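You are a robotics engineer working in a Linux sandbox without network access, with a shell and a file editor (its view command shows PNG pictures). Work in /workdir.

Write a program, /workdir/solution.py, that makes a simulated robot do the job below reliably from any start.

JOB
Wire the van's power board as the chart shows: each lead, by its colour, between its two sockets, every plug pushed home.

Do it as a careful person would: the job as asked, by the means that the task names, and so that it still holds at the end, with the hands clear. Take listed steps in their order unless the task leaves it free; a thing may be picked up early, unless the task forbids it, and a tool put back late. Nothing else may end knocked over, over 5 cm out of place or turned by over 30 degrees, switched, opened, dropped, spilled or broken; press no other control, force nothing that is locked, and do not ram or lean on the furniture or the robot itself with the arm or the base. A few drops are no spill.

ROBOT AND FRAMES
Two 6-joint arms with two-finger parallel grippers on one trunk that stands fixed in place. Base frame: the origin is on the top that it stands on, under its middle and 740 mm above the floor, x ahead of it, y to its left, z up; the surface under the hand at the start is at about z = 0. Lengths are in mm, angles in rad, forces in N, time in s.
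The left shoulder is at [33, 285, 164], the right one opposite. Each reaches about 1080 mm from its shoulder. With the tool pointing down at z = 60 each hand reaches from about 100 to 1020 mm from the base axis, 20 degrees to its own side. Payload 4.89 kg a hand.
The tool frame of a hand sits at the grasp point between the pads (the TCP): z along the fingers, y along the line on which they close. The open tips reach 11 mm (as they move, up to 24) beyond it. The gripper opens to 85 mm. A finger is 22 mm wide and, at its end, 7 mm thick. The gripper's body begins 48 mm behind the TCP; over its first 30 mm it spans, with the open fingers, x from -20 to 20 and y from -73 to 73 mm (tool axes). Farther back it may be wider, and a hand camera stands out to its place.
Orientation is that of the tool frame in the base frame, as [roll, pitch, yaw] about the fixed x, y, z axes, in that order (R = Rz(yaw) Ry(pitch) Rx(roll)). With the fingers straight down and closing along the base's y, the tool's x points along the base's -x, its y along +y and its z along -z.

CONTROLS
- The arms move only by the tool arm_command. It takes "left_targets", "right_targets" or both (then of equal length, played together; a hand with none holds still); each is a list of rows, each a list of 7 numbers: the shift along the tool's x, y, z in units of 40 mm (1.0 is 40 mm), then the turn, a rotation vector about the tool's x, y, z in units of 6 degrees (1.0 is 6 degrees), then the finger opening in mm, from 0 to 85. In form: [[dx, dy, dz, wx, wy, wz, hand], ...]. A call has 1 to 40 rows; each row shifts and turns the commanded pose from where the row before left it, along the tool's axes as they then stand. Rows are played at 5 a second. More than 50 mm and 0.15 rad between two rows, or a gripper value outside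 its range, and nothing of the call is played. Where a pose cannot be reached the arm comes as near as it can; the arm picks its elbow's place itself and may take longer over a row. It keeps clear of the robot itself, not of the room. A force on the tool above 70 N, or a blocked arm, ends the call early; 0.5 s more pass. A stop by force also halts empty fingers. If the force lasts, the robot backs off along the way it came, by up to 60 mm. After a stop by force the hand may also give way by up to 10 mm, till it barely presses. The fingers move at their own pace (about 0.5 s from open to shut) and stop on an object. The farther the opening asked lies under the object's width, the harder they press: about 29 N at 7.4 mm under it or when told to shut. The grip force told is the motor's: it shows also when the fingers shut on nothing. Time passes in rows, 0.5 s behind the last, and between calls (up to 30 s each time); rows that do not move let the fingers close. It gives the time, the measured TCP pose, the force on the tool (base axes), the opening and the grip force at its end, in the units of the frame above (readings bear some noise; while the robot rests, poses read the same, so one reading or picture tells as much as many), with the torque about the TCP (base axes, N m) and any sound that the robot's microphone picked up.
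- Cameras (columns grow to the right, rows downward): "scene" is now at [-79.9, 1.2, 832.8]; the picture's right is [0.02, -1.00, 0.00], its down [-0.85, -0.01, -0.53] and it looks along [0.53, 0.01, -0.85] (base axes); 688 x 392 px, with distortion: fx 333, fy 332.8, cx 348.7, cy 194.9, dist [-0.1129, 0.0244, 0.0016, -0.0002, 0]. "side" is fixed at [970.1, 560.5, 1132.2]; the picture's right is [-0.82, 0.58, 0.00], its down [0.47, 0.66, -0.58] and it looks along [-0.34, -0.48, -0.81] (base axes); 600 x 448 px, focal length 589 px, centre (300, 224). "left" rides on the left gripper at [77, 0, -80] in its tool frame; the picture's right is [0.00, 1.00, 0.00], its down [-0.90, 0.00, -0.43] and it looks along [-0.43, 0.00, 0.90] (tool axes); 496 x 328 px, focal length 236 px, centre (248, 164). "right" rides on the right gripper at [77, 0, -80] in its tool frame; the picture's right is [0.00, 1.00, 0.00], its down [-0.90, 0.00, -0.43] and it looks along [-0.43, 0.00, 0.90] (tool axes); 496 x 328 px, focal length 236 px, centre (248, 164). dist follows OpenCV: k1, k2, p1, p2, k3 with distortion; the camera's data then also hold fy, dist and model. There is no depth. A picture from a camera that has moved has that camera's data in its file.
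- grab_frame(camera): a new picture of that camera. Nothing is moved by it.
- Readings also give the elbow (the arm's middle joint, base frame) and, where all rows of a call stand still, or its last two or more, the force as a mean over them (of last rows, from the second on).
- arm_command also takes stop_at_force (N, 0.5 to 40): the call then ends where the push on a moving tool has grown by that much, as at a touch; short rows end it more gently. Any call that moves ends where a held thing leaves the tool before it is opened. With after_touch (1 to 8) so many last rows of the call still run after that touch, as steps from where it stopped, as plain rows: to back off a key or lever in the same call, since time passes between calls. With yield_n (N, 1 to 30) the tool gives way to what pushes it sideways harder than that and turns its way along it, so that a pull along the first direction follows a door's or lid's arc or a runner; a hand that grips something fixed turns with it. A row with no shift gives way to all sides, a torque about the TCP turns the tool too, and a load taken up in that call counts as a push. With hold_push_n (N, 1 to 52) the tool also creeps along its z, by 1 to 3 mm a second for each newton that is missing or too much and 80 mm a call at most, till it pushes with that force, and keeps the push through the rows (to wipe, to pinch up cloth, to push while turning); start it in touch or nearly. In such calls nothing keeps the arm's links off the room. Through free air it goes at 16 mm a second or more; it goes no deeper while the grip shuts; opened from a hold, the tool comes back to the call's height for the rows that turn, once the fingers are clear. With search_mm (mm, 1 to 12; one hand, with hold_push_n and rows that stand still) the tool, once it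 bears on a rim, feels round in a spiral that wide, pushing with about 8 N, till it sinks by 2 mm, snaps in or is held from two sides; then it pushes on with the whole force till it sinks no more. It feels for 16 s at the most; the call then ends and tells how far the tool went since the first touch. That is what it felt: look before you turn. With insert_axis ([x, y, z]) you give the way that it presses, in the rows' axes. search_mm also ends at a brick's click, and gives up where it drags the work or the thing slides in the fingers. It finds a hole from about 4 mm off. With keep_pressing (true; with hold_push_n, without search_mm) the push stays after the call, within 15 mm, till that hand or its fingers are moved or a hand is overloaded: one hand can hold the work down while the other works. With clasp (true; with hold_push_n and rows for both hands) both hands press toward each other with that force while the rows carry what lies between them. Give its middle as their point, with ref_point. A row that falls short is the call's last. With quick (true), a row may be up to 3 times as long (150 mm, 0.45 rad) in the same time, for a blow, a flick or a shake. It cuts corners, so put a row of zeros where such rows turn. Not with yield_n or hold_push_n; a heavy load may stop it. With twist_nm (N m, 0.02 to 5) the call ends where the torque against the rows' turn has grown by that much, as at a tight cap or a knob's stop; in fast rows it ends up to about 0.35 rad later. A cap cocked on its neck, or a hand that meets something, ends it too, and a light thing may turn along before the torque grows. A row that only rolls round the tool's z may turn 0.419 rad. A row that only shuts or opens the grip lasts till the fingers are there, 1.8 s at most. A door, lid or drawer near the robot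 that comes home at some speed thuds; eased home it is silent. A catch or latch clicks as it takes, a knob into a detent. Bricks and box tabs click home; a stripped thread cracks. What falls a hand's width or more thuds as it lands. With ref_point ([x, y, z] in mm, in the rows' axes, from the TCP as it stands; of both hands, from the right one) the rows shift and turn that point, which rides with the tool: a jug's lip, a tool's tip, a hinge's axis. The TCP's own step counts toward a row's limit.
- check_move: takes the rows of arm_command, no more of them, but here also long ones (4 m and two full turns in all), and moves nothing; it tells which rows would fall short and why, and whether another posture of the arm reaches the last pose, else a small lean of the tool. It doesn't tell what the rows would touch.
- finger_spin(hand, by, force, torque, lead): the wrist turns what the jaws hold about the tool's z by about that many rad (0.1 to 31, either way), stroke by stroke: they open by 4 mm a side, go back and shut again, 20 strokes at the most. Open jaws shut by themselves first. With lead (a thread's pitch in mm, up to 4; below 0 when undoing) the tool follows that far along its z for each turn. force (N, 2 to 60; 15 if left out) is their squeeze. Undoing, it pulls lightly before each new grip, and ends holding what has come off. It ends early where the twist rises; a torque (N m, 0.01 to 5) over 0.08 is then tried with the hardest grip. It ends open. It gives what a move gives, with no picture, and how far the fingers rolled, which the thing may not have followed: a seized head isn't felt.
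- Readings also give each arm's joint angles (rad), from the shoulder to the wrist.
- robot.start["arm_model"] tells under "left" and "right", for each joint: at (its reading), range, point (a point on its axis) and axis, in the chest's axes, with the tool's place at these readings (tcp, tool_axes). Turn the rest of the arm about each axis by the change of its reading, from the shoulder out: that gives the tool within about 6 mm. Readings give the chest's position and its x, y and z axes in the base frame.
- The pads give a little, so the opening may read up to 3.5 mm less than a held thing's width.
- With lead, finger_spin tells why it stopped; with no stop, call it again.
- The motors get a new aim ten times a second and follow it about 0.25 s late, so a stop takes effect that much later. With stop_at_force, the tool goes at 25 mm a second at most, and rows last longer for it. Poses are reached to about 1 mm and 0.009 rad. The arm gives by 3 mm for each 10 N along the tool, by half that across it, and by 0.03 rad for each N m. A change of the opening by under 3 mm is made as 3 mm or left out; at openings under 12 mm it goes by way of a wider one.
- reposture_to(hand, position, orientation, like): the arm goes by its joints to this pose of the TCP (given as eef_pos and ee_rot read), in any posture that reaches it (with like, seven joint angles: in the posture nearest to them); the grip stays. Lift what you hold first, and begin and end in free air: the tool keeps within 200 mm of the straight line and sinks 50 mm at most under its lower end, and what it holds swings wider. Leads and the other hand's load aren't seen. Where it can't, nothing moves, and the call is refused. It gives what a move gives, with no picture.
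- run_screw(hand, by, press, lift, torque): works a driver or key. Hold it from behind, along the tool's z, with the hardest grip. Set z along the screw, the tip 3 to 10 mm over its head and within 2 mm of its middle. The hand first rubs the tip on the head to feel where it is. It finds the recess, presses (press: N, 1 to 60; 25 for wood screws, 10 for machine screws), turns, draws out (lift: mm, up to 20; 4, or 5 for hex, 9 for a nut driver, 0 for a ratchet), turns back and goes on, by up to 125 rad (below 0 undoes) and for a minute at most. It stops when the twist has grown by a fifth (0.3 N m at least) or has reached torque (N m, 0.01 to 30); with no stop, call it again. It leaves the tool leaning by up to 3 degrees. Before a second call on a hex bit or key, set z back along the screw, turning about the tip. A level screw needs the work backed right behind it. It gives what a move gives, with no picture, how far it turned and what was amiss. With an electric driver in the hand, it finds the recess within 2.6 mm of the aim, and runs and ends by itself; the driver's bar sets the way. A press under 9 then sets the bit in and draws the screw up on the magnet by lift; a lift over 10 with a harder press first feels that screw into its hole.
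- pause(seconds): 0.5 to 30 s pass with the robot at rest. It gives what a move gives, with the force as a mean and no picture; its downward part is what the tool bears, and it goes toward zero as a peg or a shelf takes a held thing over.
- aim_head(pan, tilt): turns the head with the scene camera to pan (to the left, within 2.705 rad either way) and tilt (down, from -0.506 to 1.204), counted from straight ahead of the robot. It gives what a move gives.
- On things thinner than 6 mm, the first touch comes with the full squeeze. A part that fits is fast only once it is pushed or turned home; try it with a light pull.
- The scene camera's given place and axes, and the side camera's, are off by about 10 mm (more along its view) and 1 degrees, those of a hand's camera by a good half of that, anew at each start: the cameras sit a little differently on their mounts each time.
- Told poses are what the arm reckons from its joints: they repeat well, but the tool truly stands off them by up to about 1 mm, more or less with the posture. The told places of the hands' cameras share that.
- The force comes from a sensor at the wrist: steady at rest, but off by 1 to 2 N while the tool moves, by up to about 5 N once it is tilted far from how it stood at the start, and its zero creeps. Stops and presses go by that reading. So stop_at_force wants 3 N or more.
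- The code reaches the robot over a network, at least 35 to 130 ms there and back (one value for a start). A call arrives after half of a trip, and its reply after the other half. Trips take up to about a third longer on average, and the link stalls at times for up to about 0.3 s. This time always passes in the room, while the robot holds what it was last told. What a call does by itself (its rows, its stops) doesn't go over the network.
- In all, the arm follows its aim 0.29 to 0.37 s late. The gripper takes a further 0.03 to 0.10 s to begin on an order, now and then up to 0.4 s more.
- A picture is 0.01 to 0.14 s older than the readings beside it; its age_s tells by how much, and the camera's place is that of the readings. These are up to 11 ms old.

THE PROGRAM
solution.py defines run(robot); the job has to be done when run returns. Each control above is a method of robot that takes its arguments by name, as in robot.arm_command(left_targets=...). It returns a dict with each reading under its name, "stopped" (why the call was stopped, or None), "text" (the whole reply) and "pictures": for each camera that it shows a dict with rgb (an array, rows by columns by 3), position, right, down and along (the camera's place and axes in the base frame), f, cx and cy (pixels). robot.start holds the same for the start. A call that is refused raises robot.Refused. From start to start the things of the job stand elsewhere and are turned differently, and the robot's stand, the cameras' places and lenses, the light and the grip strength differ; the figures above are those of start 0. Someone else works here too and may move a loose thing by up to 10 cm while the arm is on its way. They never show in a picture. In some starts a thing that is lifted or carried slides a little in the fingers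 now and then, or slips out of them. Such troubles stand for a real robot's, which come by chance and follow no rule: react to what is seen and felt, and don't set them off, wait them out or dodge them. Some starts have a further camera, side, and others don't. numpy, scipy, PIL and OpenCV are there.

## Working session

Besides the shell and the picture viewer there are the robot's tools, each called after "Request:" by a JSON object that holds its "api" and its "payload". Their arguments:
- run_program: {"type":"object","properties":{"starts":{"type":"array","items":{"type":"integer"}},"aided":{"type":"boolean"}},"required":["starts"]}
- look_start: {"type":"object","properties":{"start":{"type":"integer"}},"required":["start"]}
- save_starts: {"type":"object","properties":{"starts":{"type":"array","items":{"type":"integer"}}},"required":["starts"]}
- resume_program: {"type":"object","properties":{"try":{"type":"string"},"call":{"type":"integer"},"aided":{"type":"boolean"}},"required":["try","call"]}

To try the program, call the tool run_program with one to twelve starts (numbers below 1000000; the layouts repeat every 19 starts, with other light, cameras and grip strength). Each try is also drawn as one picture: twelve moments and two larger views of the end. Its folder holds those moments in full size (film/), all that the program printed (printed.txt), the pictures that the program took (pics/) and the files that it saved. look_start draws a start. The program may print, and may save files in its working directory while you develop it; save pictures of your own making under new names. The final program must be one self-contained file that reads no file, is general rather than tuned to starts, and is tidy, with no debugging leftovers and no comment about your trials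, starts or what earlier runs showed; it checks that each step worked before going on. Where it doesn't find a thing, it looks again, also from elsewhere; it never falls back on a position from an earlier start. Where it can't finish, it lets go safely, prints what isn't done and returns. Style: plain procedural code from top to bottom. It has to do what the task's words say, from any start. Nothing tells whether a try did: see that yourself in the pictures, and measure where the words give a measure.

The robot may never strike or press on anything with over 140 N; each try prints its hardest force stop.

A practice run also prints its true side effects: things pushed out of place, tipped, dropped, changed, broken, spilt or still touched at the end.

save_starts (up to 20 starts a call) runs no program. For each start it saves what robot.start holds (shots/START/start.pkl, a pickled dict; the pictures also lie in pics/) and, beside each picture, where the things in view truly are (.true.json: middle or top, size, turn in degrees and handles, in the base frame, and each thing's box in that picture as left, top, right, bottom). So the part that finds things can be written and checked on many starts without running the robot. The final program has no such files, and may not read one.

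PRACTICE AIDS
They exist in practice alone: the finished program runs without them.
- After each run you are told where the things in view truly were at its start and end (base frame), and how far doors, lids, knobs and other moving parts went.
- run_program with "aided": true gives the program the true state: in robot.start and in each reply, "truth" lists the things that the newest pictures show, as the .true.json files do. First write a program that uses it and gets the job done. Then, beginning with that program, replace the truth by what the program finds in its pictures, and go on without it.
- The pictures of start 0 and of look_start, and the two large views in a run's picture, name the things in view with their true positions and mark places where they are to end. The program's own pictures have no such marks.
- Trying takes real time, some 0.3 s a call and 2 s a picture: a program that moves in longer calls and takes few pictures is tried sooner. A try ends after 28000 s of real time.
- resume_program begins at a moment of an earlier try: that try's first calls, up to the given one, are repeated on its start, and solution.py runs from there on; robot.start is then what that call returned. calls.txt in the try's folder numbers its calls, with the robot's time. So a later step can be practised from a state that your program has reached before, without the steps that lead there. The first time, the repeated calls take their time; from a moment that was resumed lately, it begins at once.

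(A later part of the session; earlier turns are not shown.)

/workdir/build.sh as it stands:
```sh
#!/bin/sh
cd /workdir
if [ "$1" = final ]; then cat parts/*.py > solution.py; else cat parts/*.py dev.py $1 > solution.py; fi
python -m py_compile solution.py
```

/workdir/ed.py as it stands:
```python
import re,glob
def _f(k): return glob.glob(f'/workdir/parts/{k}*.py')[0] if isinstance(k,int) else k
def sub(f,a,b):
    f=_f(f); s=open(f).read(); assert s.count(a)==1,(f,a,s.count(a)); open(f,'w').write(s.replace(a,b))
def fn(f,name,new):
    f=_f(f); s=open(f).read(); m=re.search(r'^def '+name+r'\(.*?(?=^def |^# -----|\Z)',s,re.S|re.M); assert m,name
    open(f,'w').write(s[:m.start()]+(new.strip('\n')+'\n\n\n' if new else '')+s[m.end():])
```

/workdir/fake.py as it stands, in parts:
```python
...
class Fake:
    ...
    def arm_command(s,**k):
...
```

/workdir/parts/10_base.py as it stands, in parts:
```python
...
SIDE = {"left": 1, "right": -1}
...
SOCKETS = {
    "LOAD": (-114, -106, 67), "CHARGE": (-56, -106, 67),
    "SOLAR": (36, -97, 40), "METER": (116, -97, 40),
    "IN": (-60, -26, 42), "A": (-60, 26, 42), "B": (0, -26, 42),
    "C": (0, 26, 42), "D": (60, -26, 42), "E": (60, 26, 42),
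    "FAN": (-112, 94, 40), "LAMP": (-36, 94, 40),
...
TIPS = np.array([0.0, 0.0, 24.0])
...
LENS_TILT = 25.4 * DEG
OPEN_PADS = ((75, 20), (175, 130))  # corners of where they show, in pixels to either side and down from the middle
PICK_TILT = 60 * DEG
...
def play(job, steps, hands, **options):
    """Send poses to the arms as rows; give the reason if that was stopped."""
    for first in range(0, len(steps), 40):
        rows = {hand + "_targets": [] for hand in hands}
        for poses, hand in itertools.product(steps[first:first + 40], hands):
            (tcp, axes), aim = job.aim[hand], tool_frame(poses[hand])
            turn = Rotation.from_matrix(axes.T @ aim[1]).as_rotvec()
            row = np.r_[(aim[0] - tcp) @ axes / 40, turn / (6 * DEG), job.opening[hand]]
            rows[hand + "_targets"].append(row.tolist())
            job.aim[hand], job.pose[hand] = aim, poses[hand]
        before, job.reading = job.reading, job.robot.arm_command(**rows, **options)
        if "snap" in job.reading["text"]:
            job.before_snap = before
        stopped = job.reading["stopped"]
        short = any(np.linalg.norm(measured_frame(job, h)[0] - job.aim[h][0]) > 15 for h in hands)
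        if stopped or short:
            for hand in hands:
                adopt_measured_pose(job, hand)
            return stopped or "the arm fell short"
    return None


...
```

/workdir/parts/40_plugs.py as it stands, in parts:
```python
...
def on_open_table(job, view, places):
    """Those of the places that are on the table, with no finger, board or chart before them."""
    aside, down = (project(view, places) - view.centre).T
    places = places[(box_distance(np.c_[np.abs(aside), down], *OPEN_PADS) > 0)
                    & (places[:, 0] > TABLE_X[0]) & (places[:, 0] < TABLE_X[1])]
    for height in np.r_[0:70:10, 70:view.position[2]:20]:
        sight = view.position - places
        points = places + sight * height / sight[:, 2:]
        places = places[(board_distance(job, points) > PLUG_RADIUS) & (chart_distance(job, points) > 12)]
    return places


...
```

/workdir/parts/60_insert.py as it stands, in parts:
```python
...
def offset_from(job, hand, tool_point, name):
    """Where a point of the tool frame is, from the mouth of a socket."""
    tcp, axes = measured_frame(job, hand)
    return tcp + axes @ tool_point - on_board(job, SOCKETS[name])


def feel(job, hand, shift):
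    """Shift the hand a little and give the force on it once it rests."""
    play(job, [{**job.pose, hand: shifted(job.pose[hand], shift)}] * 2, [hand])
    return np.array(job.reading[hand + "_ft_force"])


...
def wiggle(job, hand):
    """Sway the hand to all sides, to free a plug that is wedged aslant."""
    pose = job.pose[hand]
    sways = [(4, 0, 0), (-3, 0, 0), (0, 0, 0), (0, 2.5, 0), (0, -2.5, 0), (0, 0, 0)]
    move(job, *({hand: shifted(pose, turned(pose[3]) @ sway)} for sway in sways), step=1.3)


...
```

```bash
cd /workdir && cat parts/60_insert.py parts/70_run.py; cat dev.py
```

```text
# ---------------------------------------------------------------- plugging in

def plugging_pose(job, hand, name, yaw, height):
    """The pose that holds a plug upright with its pin's tip at a height over a socket."""
    grip = job.held.get(hand, SimpleNamespace(centre=TIPS, angle=PICK_TILT))
    return pose_with(grip_point(grip, PIN_TIP), on_board(job, SOCKETS[name]) + height * UP,
                     yaw, grip.angle - np.pi / 2)


def working_yaws(job, hand, name):
    """The yaws at which a hand has room to work at a socket, the most comfortable first."""
    socket = on_board(job, SOCKETS[name])
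    yaws = np.pi - SIDE[hand] * np.array([60, 80, 40, 100, 120, 20, 140, 0, 160]) * DEG
    return [yaw for yaw in yaws
            if all(clearance(job, {hand: np.r_[socket + height * UP, yaw, tilt]}) > 4
                   for height, tilt in ((14, PLUG_TILT), (200, PLUG_TILT), (28, 0)))]


def watching_poses(hand, over):
    """Poses from which the other hand sees the side of this hand's plug, past its own fingers."""
    for swing, side in itertools.product((100, 85, 115, 130), (SIDE[hand], -SIDE[hand])):
        yield pose_with(np.array([0, 100 * side, 85]), over[:3], over[3] + side * swing * DEG, PLUG_TILT)


def plan_plugging(job, hand, name):
    """Poses with the plug high over its socket and the other hand watching it, or None."""
    yaws = np.roll(working_yaws(job, hand, name), -(job.retries[name] // 2))
    for height, yaw in itertools.product((CARRY_HEIGHT, 220), yaws):
        home = plugging_pose(job, hand, name, yaw, -10)
        for watch in watching_poses(hand, raised(home, height)):
            goals = {hand: raised(home, height), OTHER[hand]: watch}
            down = {**goals, hand: home}
            if min(clearance(job, down), slack(job, down)) > 0 and find_way(job, goals):
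                return goals
    return None


def fit_for_plugging(grip):
    """Whether a plug stands well enough out of the fingers to be pushed in."""
    ahead = (grip.centre - TIPS) @ (grip_point(grip, 1) - grip.centre)
    return 46 * DEG < grip.angle < 95 * DEG and -10 < ahead < 11 and grip.misses < 2


def beyond(change, doubt):
    """The part of a measured change that is more than the measure's doubt."""
    return change * (1 - doubt / max(np.linalg.norm(change), doubt))


def measure_grip(job, hand):
    """Look how the plug sits in the fingers, in case it has slid."""
    plug = held_plug(job, hand, [look(job, hand), look(job, OTHER[hand])])
    if plug is None:
        return
    grip, seen = job.held[hand], grip_on(job, hand, plug)
    pin = grip_point(grip, PIN_TIP)
    log("   seen-believed", seen.centre - grip.centre, "pin", grip_point(seen, PIN_TIP) - pin, "angle %.0f>%.0f" % (grip.angle / DEG, seen.angle / DEG), plug.scores * 100)
    pin += beyond(grip_point(seen, PIN_TIP) - pin, 1.5)
    grip.angle += beyond(seen.angle - grip.angle, 6 * DEG)
    grip.centre = grip.centre + pin - grip_point(grip, PIN_TIP)


def offset_from(job, hand, tool_point, name):
    """Where a point of the tool frame is, from the mouth of a socket."""
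    tcp, axes = measured_frame(job, hand)
    return tcp + axes @ tool_point - on_board(job, SOCKETS[name])


def feel(job, hand, shift):
    """Shift the hand a little and give the force on it once it rests."""
    play(job, [{**job.pose, hand: shifted(job.pose[hand], shift)}] * 2, [hand])
    return np.array(job.reading[hand + "_ft_force"])


def ease_off(job, hand):
    """Take the load off a plug and tell how it stands.

    It snaps home with a jerk, whereas a cable under it is springy and holds it up.
    """
    pressed = measured_frame(job, hand)[0]
    feel(job, hand, 0.9 * (pressed - job.aim[hand][0]))
    height = measured_frame(job, hand)[0][2]
    if job.before_snap:
        return "home" if job.before_snap[hand + "_eef_pos"][2] - height > 0.8 else "held up"
    return "part way in" if height - pressed[2] < 1 else "held up"


def wiggle(job, hand):
    """Sway the hand to all sides, to free a plug that is wedged aslant."""
    pose = job.pose[hand]
    sways = [(4, 0, 0), (-3, 0, 0), (0, 0, 0), (0, 2.5, 0), (0, -2.5, 0), (0, 0, 0)]
    move(job, *({hand: shifted(pose, turned(pose[3]) @ sway)} for sway in sways), step=1.3)


def is_caught(job, hand):
    """Whether the pin is held from both sides."""
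    aside = level(job.pose[hand][3] + np.pi / 2)
    there, back, _ = [feel(job, hand, shift * aside) @ aside for shift in (1.5, -3, 1.5)]
    return back - there > 3


def press(job, hand, limit):
    """Push down by small steps, giving way sideways; tell how the plug stands, or None beside the hole."""
    zero, force, heights, job.before_snap = feel(job, hand, 0 * UP), 0 * UP, [], None
    for _ in range(30):
        snapped = job.before_snap is not None
        force = feel(job, hand, np.r_[0.15 * force[:2], -1.6]) - zero
        if force[2] > 2:
            heights.append(measured_frame(job, hand)[0][2])
        sunk = heights[0] - heights[-1] if heights else 0
        if force[2] > (11 if snapped or sunk < 0.9 else limit):
            break
    stand = ease_off(job, hand)
    return stand if job.before_snap or (sunk > 1.5 and is_caught(job, hand)) else None


def touch_down(job, hand, name, yaw):
    """Touch the board beside a socket with the pin; give the pose that holds it just over the hole."""
    mouth = plugging_pose(job, hand, name, yaw, 0)
    high, near, low = ({hand: shifted(mouth, 7 * level(yaw) + height * UP)} for height in (16, 5, -8))
    move(job, high, step=25, eased=True)
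    check_grips(job)
    true_up(job, hand)
    if not move(job, near, step=3, stop_at_force=6):
        move(job, low, step=0.6, stop_at_force=4)
    feel(job, hand, 2 * UP)
    true_up(job, hand)
    return np.r_[mouth[:2], job.pose[hand][2], mouth[3:]]


def sweep_socket(job, hand, name, hover):
    """Circle with the pin just over the board, to push aside cables that the plug would pinch."""
    foot, stations = on_board(job, SOCKETS[name]) + 9 * UP, []
    for bearing in hover[3] + np.arange(-180, 181, 30) * DEG:
        shifts = [radius * level(bearing) for radius in range(28 if job.retries[name] else 16, 0, -2)]
        stations += [{hand: shifted(hover, shift)} for shift in shifts
                     if board_distance(job, foot + shift) > PLUG_RADIUS + 0.5
                     and clearance(job, {hand: shifted(hover, shift)}) > 0][:1]
    if move(job, *stations, {hand: hover}, step=5, stop_at_force=5):
        move(job, {hand: shifted(job.pose[hand], 4 * UP)}, {hand: shifted(hover, 4 * UP)}, step=5)


def start_plug(job, hand, name, yaw):
    """Feel for the hole with the pin, and push as hard as the grip can hold."""
    hover = touch_down(job, hand, name, yaw)
    if job.plugged and not job.held[hand].misses:
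        sweep_socket(job, hand, name, hover)
    for ahead, aside in ((0, 0), (1.7, 0), (-1.7, 0), (0, 1.4), (0, -1.4), (3.4, 0), (-3.4, 0),
                         (1.7, 1.4), (1.7, -1.4), (-1.7, 1.4), (-1.7, -1.4)):
        spot = shifted(hover, turned(yaw) @ (ahead, aside, 0))
        move(job, {hand: raised(job.pose[hand], hover[2])}, {hand: spot}, step=2)
        check_grips(job)
        stand = press(job, hand, 0.65 * job.reading[hand + "_gripper_force"])
        if stand:
            return stand
    job.held[hand].misses += 1
    raise Trouble("the pin did not find " + name)


def press_on_shoulder(job, hand, name, yaw):
    """Push a plug that stands part way in its socket home, with the finger tips on its top."""
    before, above = job.pose[hand], np.r_[on_board(job, SOCKETS[name]) + 39 * UP, yaw, 0]
    move(job, {hand: above}, step=4)
    set_fingers(job, hand, 8)
    zero, force = feel(job, hand, 0 * UP), 0 * UP
    limit = 45 if job.retries[name] > 1 else 28
    while not job.before_snap and force[2] < limit and job.pose[hand][2] > above[2] - 38:
        centring = 0.05 * force[:2] - 0.7 * offset_from(job, hand, TIPS, name)[:2]
        force = feel(job, hand, np.r_[centring, -2.5]) - zero
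        if force[2] > 20 and not job.before_snap:
            wiggle(job, hand)
    for _ in range(2):
        force = feel(job, hand, np.r_[0.25 * force[:2], -1.2 * (force[2] < 24)]) - zero
    stand = ease_off(job, hand)
    set_fingers(job, hand, 24)
    move(job, {hand: before}, step=4)
    return stand


def plug_in(job, hand, name, goals):
    """Push a held plug home and let it go; one that will not go home is noted, to be done over."""
    travel(job, goals, step=30)
    check_grips(job)
    measure_grip(job, hand)
    yaw = goals[hand][3]
    if not fit_for_plugging(job.held[hand]):
        raise Trouble("the plug has slid in the fingers")
    stand = start_plug(job, hand, name, yaw)
    del job.held[hand]
    job.plugged[name] = job.colour
    set_fingers(job, hand, 24)
    if stand == "part way in":
        stand = press_on_shoulder(job, hand, name, yaw)
    move(job, {hand: shifted(job.pose[hand], 25 * UP + 20 * level(yaw))}, step=10)
    if stand != "home":
        job.loose.add(name)
        job.retries[name] += 1
        raise Trouble(f"the plug is {stand} at {name}")


def strike(job, name):
    del job.plugged[name]
    job.loose.discard(name)


def pull_out(job, hand, name, goals):
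    """Take the plug that stands in a socket and draw it out."""
    plug = SimpleNamespace(centre=on_board(job, SOCKETS[name]) + BODY_HALF * UP, axis=-UP)
    job.opening[hand], yaw = 26, goals[hand][3]
    travel(job, goals, step=30)
    move(job, {hand: facing_pose(plug.centre, yaw, 20, 45)}, step=25, eased=True)
    move(job, {hand: facing_pose(plug.centre, yaw, 20, 8)}, step=5, stop_at_force=8)
    try:
        grasp(job, hand, facing_pose(plug.centre, yaw, -3), plug)
    except Missed:
        strike(job, name)
        raise
    strike(job, name)
    zero, force = feel(job, hand, 0 * UP), 0 * UP
    while job.pose[hand][2] < plug.centre[2] + 25:
        force = feel(job, hand, np.r_[0.15 * force[:2], 2.5]) - zero


def unplug(job, name):
    """Take a plug back out of its socket with a free hand."""
    for hand in nearer_first(job, on_board(job, SOCKETS[name])):
        goals = None if hand in job.held else plan_plugging(job, hand, name)
        if goals:
            return pull_out(job, hand, name, goals)
    raise Trouble("there is no room at " + name)


# ---------------------------------------------------------------- the job

def plug_next(job, free):
    """Plug a held plug into a free socket, leaving the other hand one that it can reach."""
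    pairs = list(itertools.product(job.held, free))
    middle = np.mean([SOCKETS[name][1] for name in free])
    pairs.sort(key=lambda pair: (SIDE[pair[0]] * (SOCKETS[pair[1]][1] - middle) < 0, abs(SOCKETS[pair[1]][1])))
    for hand, name in pairs:
        if all(working_yaws(job, OTHER[hand], other) for other in free if other != name):
            goals = plan_plugging(job, hand, name)
            if goals:
                return plug_in(job, hand, name, goals)
    for grip in job.held.values():
        grip.misses += 1
    raise Trouble("there is no room at " + " or ".join(free))


def next_step(job):
    """Do the one thing that brings the lead in hand nearer to being wired."""
    for hand in HANDS:
        lift_clear(job, hand)
    check_grips(job)
    ends = job.wiring[job.colour]
    free = [name for name in ends if name not in job.plugged]
    loose = [name for name in ends if name in job.loose]
    askew = [hand for hand, grip in job.held.items() if not fit_for_plugging(grip)]
    if loose:
        unplug(job, loose[0])
    elif len(job.held) == len(free) and not askew:
        plug_next(job, free)
    elif len(job.held) == 2:
        let_hang(job, askew[0])
    elif len(free) == 1:
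        unplug(job, *plugged_ends(job))
    elif job.held:
        take_free_plug(job)
    else:
        pick_up(job)


def is_wired(job, colour):
    return all(name in job.plugged and name not in job.loose for name in job.wiring[colour])


def let_go(job):
    """Lower what the hands hold as far as there is room, and open them there."""
    while job.held:
        lower = {hand: shifted(job.pose[hand], -20 * UP) for hand in job.held}
        if not way_is_clear(job, [lower]) or move(job, lower, step=4, stop_at_force=5):
            job.held = {}
            for hand in lower:
                set_fingers(job, hand, 30)


def wire_lead(job, colour):
    """Wire one lead; after too many setbacks, leave it for later."""
    job.colour, setbacks = colour, 0
    for _ in range(36):
        if is_wired(job, colour) or (setbacks > 5 and not job.held):
            break
        try:
            next_step(job)
        except Trouble as trouble:
            print(f"{colour} lead: {trouble}")
            setbacks += 1
    let_go(job)


def check_board(job):
    """Strike the sockets that show empty from the list of plugged ones."""
    for hand in HANDS:
        lift_clear(job, hand)
    for side in (1, -1):
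        view = look_down(job, on_board(job, (0, 60 * side, 40)), 330)
        for name in list(job.plugged) if view else ():
            if ring_scores(view, on_board(job, SOCKETS[name]), 2, 2, 0.25).max() > 0.6:
                print(f"{job.plugged[name]} lead: it has come out of {name}")
                strike(job, name)


def wiring_order(job):
    """Far leads first, but none whose slack would come down on a socket that is still needed."""
    ends = {colour: np.array([SOCKETS[name] for name in names]) for colour, names in job.wiring.items()}
    waiting = sorted(COLOURS, key=lambda colour: -ends[colour][:, 0].sum())
    while waiting:
        needed, rooms = np.vstack([ends[colour] for colour in waiting]), []
        for a, b in (ends[colour] for colour in waiting):
            tips = (a + b) / 2 + np.outer((LOOP_REACH, -LOOP_REACH), unit(np.cross(b - a, UP)))
            rooms.append(min(30, np.linalg.norm((tips[:, None] - needed)[..., :2], axis=2).min()))
        yield waiting.pop(np.argmax(rooms))


def run(robot):
    job = new_job(robot)
    try:
        survey(job)
        for _ in range(3):
            for colour in wiring_order(job):
                wire_lead(job, colour)
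            check_board(job)
            if all(is_wired(job, colour) for colour in COLOURS):
                break
        for hand in HANDS:
            travel(job, {hand: rest_pose(job, hand)})
    except Trouble as trouble:
        print(f"Stopped: {trouble}")
    missing = [colour for colour in COLOURS if not job.wiring or not is_wired(job, colour)]
    print("Not wired: " + ", ".join(missing) if missing else "All leads are wired.")



# ================= DEV =================
import pickle, time, traceback, builtins
np.set_printoptions(suppress=True, precision=1, linewidth=200)
SHOTS = []; LOG = open('log.txt', 'w'); T0 = time.time(); NC = [0]; JOB = [None]
def log(*a):
    j = JOB[0]
    builtins.print(f"[c{NC[0]} t{j.reading['time'] if j else 0:.0f}]", *a, file=LOG, flush=True)
def print(*a):
    log('!!', *a); builtins.print(*a)
def state(job): return pickle.loads(pickle.dumps({k: v for k, v in vars(job).items() if k not in ('robot', 'reading', 'overviews')}))
STATES = {}
class Spy:
    def __init__(s, r): s.r = r; s.start = r.start; s.Refused = r.Refused
    def __getattr__(s, n):
        def f(**k):
            job = JOB[0]
            if job and NC[0] in STATES:
                old = STATES[NC[0]]; STATES[NC[0]] = {**state(job), **{q: old[q] for q in ('pose', 'aim', 'opening')}}
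            r = getattr(s.r, n)(**k); NC[0] += 1
            if job: STATES[NC[0]] = state(job)
            if n == 'grab_frame':
                c = k['camera']
                SHOTS.append(dict(tag=f'{job.colour} ' + '>'.join(STACK[-1:]), cam=c, pic=r['pictures'][c], truth=r.get('truth'), call=NC[0], job=state(job),
                                  last={k: v for k, v in job.reading.items() if k not in ('pictures', 'text', 'truth')}))
                for h, g in job.held.items():
                    tcp, ax = measured_frame(job, h)
                    for t in r.get('truth') or []:
                        if t['name'] == job.colour + ' plug' and np.linalg.norm(t['centre'] - tcp) < 50:
                            e = (t['centre'] - tcp) @ ax - g.centre
                            if np.linalg.norm(e) > 2.5 or STACK[-1:] == ['measure_grip'] and c == h: log('   true-believed grip', h, e, 'tilt', t.get('tilt'), 'shot', len(SHOTS) - 1)
            else:
                for l in r['text'].splitlines():
                    if l.startswith('heard') or 'out of reach' in l: log('  ', l[:150])
                if r['stopped'] and k.get('stop_at_force') != 4: log('   STOP', r['stopped'][:80], [f.name for f in traceback.extract_stack()[-6:-3]])
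            return r
        return f
STACK = []
def spy(name):
    g = globals()[name]
    def f(job, *a, **k):
        STACK.append(name)
        if name not in ('start_plug', 'find_lead', 'measure_grip', 'grasp', 'sweep_socket'): log(name, job.colour, *[x for x in a if isinstance(x, str)], 'shot', len(SHOTS))
        if name == 'grasp': e0 = measured_frame(job, a[0])[0] - job.aim[a[0]][0]
        try: return g(job, *a, **k)
        finally:
            STACK.pop()
            if name == 'grasp': log('   grasp', a[0], 'width', job.reading[a[0] + '_gripper_width'], job.reading[a[0] + '_gripper_force'], 'at', a[1][:3], a[1][3:] / DEG, 'err', e0, measured_frame(job, a[0])[0] - job.aim[a[0]][0])
    globals()[name] = f
for n_ in 'survey pick_up take_free_plug let_hang plug_in grasp measure_grip start_plug press_on_shoulder pull_out find_lead survey_table unplug lay_down sweep_socket check_board'.split():
    if n_ in globals(): spy(n_)
_feel, _move, _press, _touch_down, _start_plug, _shoulder = feel, move, press, touch_down, start_plug, press_on_shoulder
D = SimpleNamespace(name=None, touch=0, zero=0)
def feel(job, hand, shift):
    f = _feel(job, hand, shift); who = traceback.extract_stack()[-2].name
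    if not np.any(shift) and who != 'ease_off' and D.who != (who, D.n): D.zero = f; D.who = (who, D.n)
    elif who == 'press': log('push', np.r_[0, 0, measured_frame(job, hand)[0][2] - D.touch], f - D.zero)
    elif who in ('press_on_shoulder', 'pull_out'):
        n = min(SOCKETS, key=lambda n: np.linalg.norm(offset_from(job, hand, TIPS, n)[:2]))
        log('push', offset_from(job, hand, TIPS, n) - (0, 0, 38 if who[1] == 'r' else 14.5), f - D.zero)
    elif who == 'ease_off' and job.before_snap: log('   gain %.1f' % (job.before_snap[hand + '_eef_pos'][2] - measured_frame(job, hand)[0][2]))
    return f
D.who = None; D.n = 0
def move(job, *a, **k):
    if traceback.extract_stack()[-2].name == 'plug_in': look(job, *a[0])
    return _move(job, *a, **k)
def touch_down(job, hand, name, yaw):
    h = _touch_down(job, hand, name, yaw); D.name, D.touch = name, tool_frame(h)[0][2] - 2
    log('   touch %.1f' % (h[2] - 2 - plugging_pose(job, hand, name, yaw, 0)[2])); return h
def press(job, hand, limit):
    D.n += 1; r = _press(job, hand, limit)
    log('  ', 'in' if r else 'out', offset_from(job, hand, grip_point(job.held[hand], PIN_TIP), D.name), 'w', job.reading[hand + '_gripper_width']); return r
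def start_plug(job, *a):
    d = _start_plug(job, *a); log('   depth %.1f' % (D.touch - measured_frame(job, a[0])[0][2]), d); return d
def press_on_shoulder(job, *a):
    d = _shoulder(job, *a); log('   S', d); return d
_plan_pick = plan_pick
def plan_pick(job, plugs):
    log('   plugs', *[f'{p.centre[:2]} s{p.score:.2f} c{p.clutter:.2f}' for p in plugs]); return _plan_pick(job, plugs)
_hanging_plug = hanging_plug
def hanging_plug(views, colour, middle, reach=70):
    p = _hanging_plug(views, colour, middle, reach)
    if p: log('   hangs', p.centre - middle, p.axis[:2] / DEG, p.scores * 100)
    return p
_new_job, _run = new_job, run
def new_job(robot):
    JOB[0] = _new_job(robot); return JOB[0]
def run(robot):
    try: _run(Spy(robot))
    except Exception: log(traceback.format_exc()); builtins.print(traceback.format_exc()[-200:])
    finally:
        log('END real', int(time.time() - T0))
        pickle.dump(SHOTS, open('shots.pkl', 'wb')); pickle.dump(STATES, open('states.pkl', 'wb'))
```

```bash
cd /workdir && python - <<'E'
exec(open('ed.py').read())
sub(10,"OPEN_PADS = ((75, 20), (175, 130))  # corners of where they show, in pixels to either side and down from the middle",
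 "OPEN_FINGERS = ((75, 20), (175, 170))  # where they show, in pixels aside and down from the middle")
sub(40,"*OPEN_PADS","*OPEN_FINGERS")
sub(10,'''        before, job.reading = job.reading, job.robot.arm_command(**rows, **options)
        if "snap" in job.reading["text"]:
            job.before_snap = before
        stopped = job.reading["stopped"]
''','''        try:
            reply = job.robot.arm_command(**rows, **options)
        except job.robot.Refused as refusal:
            reply = {**job.reading, "text": "", "stopped": f"refused: {refusal}"}
        if "snap" in reply["text"]:
            job.before_snap = job.reading
        job.reading, stopped = reply, reply["stopped"]
''')
s=open('parts/60_insert.py').read()
import re
s=re.sub(r'    log\("   seen-believed".*\n','',s)
open('parts/60_insert.py','w').write(s)
E
grep -n "OPEN_PADS" -r *.py parts | grep -v solution; ./build.sh && cat fake.py | head -60; awk 'length>110{print FILENAME": "FNR": "length}' parts/*.py
```

```text
# kinematic dry run of the planning with perfect perception
exec(open("load.py").read())
import traceback
class Fake:
    def __init__(s,start):
        s.start=start; s.r=dict(start); s.t=0; s.n=0
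        s.f={h:(np.array(start[h+'_eef_pos']),Rotation.from_euler('xyz',start[h+'_ee_rot']).as_matrix()) for h in HANDS}
    def arm_command(s,**k):
        for h in HANDS:
            for row in k.get(h+'_targets',[]):
                p,R=s.f[h]; row=np.array(row)
                assert np.linalg.norm(row[:3])*40<=50 and np.linalg.norm(row[3:6])*6*DEG<=.15,row
                s.f[h]=(p+R@row[:3]*40,R@Rotation.from_rotvec(row[3:6]*6*DEG).as_matrix())
                s.r[h+'_gripper_width']=max(14,row[6])
            s.r[h+'_eef_pos']=s.f[h][0]; s.r[h+'_ee_rot']=Rotation.from_matrix(s.f[h][1]).as_euler('xyz')
        s.t+=.6+.2*max(len(k.get(h+'_targets',[])) for h in HANDS); s.n+=1
        s.r.update(stopped=None,text='heard: snap',time=s.t); return dict(s.r)
def look(job,h): return SimpleNamespace(position=job.pose[h][:3])
def note(*a): pass
def measure_grip(*a): pass
def lying_plugs(job,view,colour,middle,reach,least=0):
    return [p for p in PL.get(colour,[]) if np.abs(p.centre-middle)[:2].max()<reach]
def refine_plug(v,l,c,a,f): return SimpleNamespace(centre=c,axis=a,scores=np.ones(3))
def plug_layers(*a): pass
def hanging_plug(views,colour,middle,reach=70):
    if reach<10: return SimpleNamespace(centre=middle,axis=-UP)
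    return SimpleNamespace(centre=middle+np.random.uniform(-12,12,3),axis=-UP)
def start_plug(job,hand,name,yaw):
    move(job,{hand:plugging_pose(job,hand,name,yaw,-8.5)}); INFO.append(f'{hand[0]}{name}{round(-SIDE[hand]*wrap(yaw-np.pi)/DEG)}'); return "home"
def clutter(v,p): return 0
def sits_flush(*a): return True
def log(*a): pass
INFO=[];_play=play;MINC=[99]
def play(job,steps,hands,**k):
    c=min(clearance(job,p) for p in steps)
    if c<-1: INFO.append(f'CLR{c:.0f}:'+'>'.join(f'{f.name}:{f.lineno}' for f in traceback.extract_stack()[-4:-2]))
    return _play(job,steps,hands,**k)
CH={13: (288.0, -91.37, 0.11), 16: (306.0, -137.54, 0.08), 8: (276.0, 3.01, 0.01), 0: (274.0, 19.06, -0.03), 2: (276.0, 13.06, 0.09), 5: (282.0, -67.25, 0.1), 7: (302.0, 17.08, -0.07), 1: (292.0, -15.06, 0.07), 17: (306.0, -93.37, 0.06), 3: (288.0, -11.04, 0.13), 4: (304.0, -57.25, -0.0), 6: (288.0, -19.06, 0.13), 9: (302.0, -11.04, -0.06), 10: (304.0, -77.3, 0.02), 11: (304.0, 23.08, 0.08), 12: (302.0, -39.16, -0.05), 14: (274.0, 13.06, 0.03), 15: (302.0, 27.13, -0.04), 18: (304.0, -41.16, 0.26)}
def setup(s):
    global PL
    T={}
    for t in json.load(open(glob.glob(f'shots/{s}/pics/*scene.true.json')[0]))['things']:
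        if 'plug' in t['name']: T.setdefault(t['name'].split()[0],[]).append(t)
    y0=round((np.mean([t['centre'][1] for c in('red','yellow','white') for t in T.get(c,[])])+np.mean([t['centre'][1] for c in('green','orange') for t in T.get(c,[])]))/100)*50
    PL={}
    for c,ts in T.items():
        for t in ts:
            a=level((t['yaw']+90)*DEG); a*=-np.sign(a[1]*(t['centre'][1]-y0))
            PL.setdefault(c,[]).append(SimpleNamespace(centre=np.array(t['centre']),axis=a,score=.7))
    for c,x,sd in(('purple',450,1),('blue',470,-1)):
        PL[c]=[SimpleNamespace(centre=np.array([x+d,y0+sd*250,7.]),axis=level(-sd*np.pi/2),score=.7) for d in(-22,22)]
    job=new_job(Fake(pickle.load(open(f'shots/{s}/start.pkl','rb'))))
    job.board=np.array([489,y0,0,0.]); job.chart=np.array(CH[s],float); job.chart_doubt=0
    job.wiring=dict(red=['LOAD','IN'],yellow=['SOLAR','CHARGE'],orange=['A','LAMP'],white=['B','FAN'],green=['C','PHONE'],blue=['D','PUMP'],purple=['E','METER'])
    return job
if __name__=='__main__':
  for s in map(int,sys.argv[1:]):
    job=setup(s); t0=time.time(); out=[]
    travel(job,{h:rest_pose(job,h) for h in HANDS})
    for c in wiring_order(job):
parts/70_run.py: 7: 111
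```

```bash
cd /workdir && python - <<'E'
exec(open('ed.py').read())
sub(60,'''    while not job.before_snap and force[2] < limit and job.pose[hand][2] > above[2] - 38:
        centring = 0.05 * force[:2] - 0.7 * offset_from(job, hand, TIPS, name)[:2]
        force = feel(job, hand, np.r_[centring, -2.5]) - zero
        if force[2] > 20 and not job.before_snap:
            wiggle(job, hand)
''','''    for _ in range(16):
        centring = 0.05 * force[:2] - 0.7 * offset_from(job, hand, TIPS, name)[:2]
        force = feel(job, hand, np.r_[centring, -2.5]) - zero
        if force[2] > 20 and not job.before_snap:
            wiggle(job, hand)
        if force[2] > limit or job.before_snap:
            break
''')
sub(60,'''    while job.pose[hand][2] < plug.centre[2] + 25:
''','''    for _ in range(11):
''')
sub(70,'''    pairs.sort(key=lambda pair: (SIDE[pair[0]] * (SOCKETS[pair[1]][1] - middle) < 0, abs(SOCKETS[pair[1]][1])))
    for hand, name in pairs:
''','''    for _, _, hand, name in sorted(pairs, key=lambda pair: pair[:2]):
''')
sub(70,'''    pairs = list(itertools.product(job.held, free))
    middle = np.mean([SOCKETS[name][1] for name in free])
''','''    middle = np.mean([SOCKETS[name][1] for name in free])
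    pairs = [(SIDE[hand] * (SOCKETS[name][1] - middle) < 0, abs(SOCKETS[name][1]), hand, name)
             for hand, name in itertools.product(job.held, free)]
''')
E
./build.sh && sed -i 's/^class Fake:/class Fake:\n    class Refused(Exception): pass/' fake.py && timeout 550 python fake.py 16 0 | cut -c1-400
```

```text
16 -50.0 pu:l60[lE60, rMETER60] gr:r0[rC60, lPHONE60] ye:l0[lSOLAR60, rCHARGE80] or:r0[rA60, lLAMP60] bl:r0[rD60, lPUMP60] wh:l60[rB60, lFAN60] re:l60[lIN60, rLOAD100] sim 537 231 cpu 11
0 -50.0 pu:l60[lE60, rMETER60] gr:r60[rC60, lPHONE60] ye:l60[lSOLAR60, rCHARGE60] or:r60[rA60, lLAMP60] bl:r60[rD60, lPUMP60] wh:l60[rB60, lFAN60] re:l60[lIN60, rLOAD60] sim 473 193 cpu 9
```

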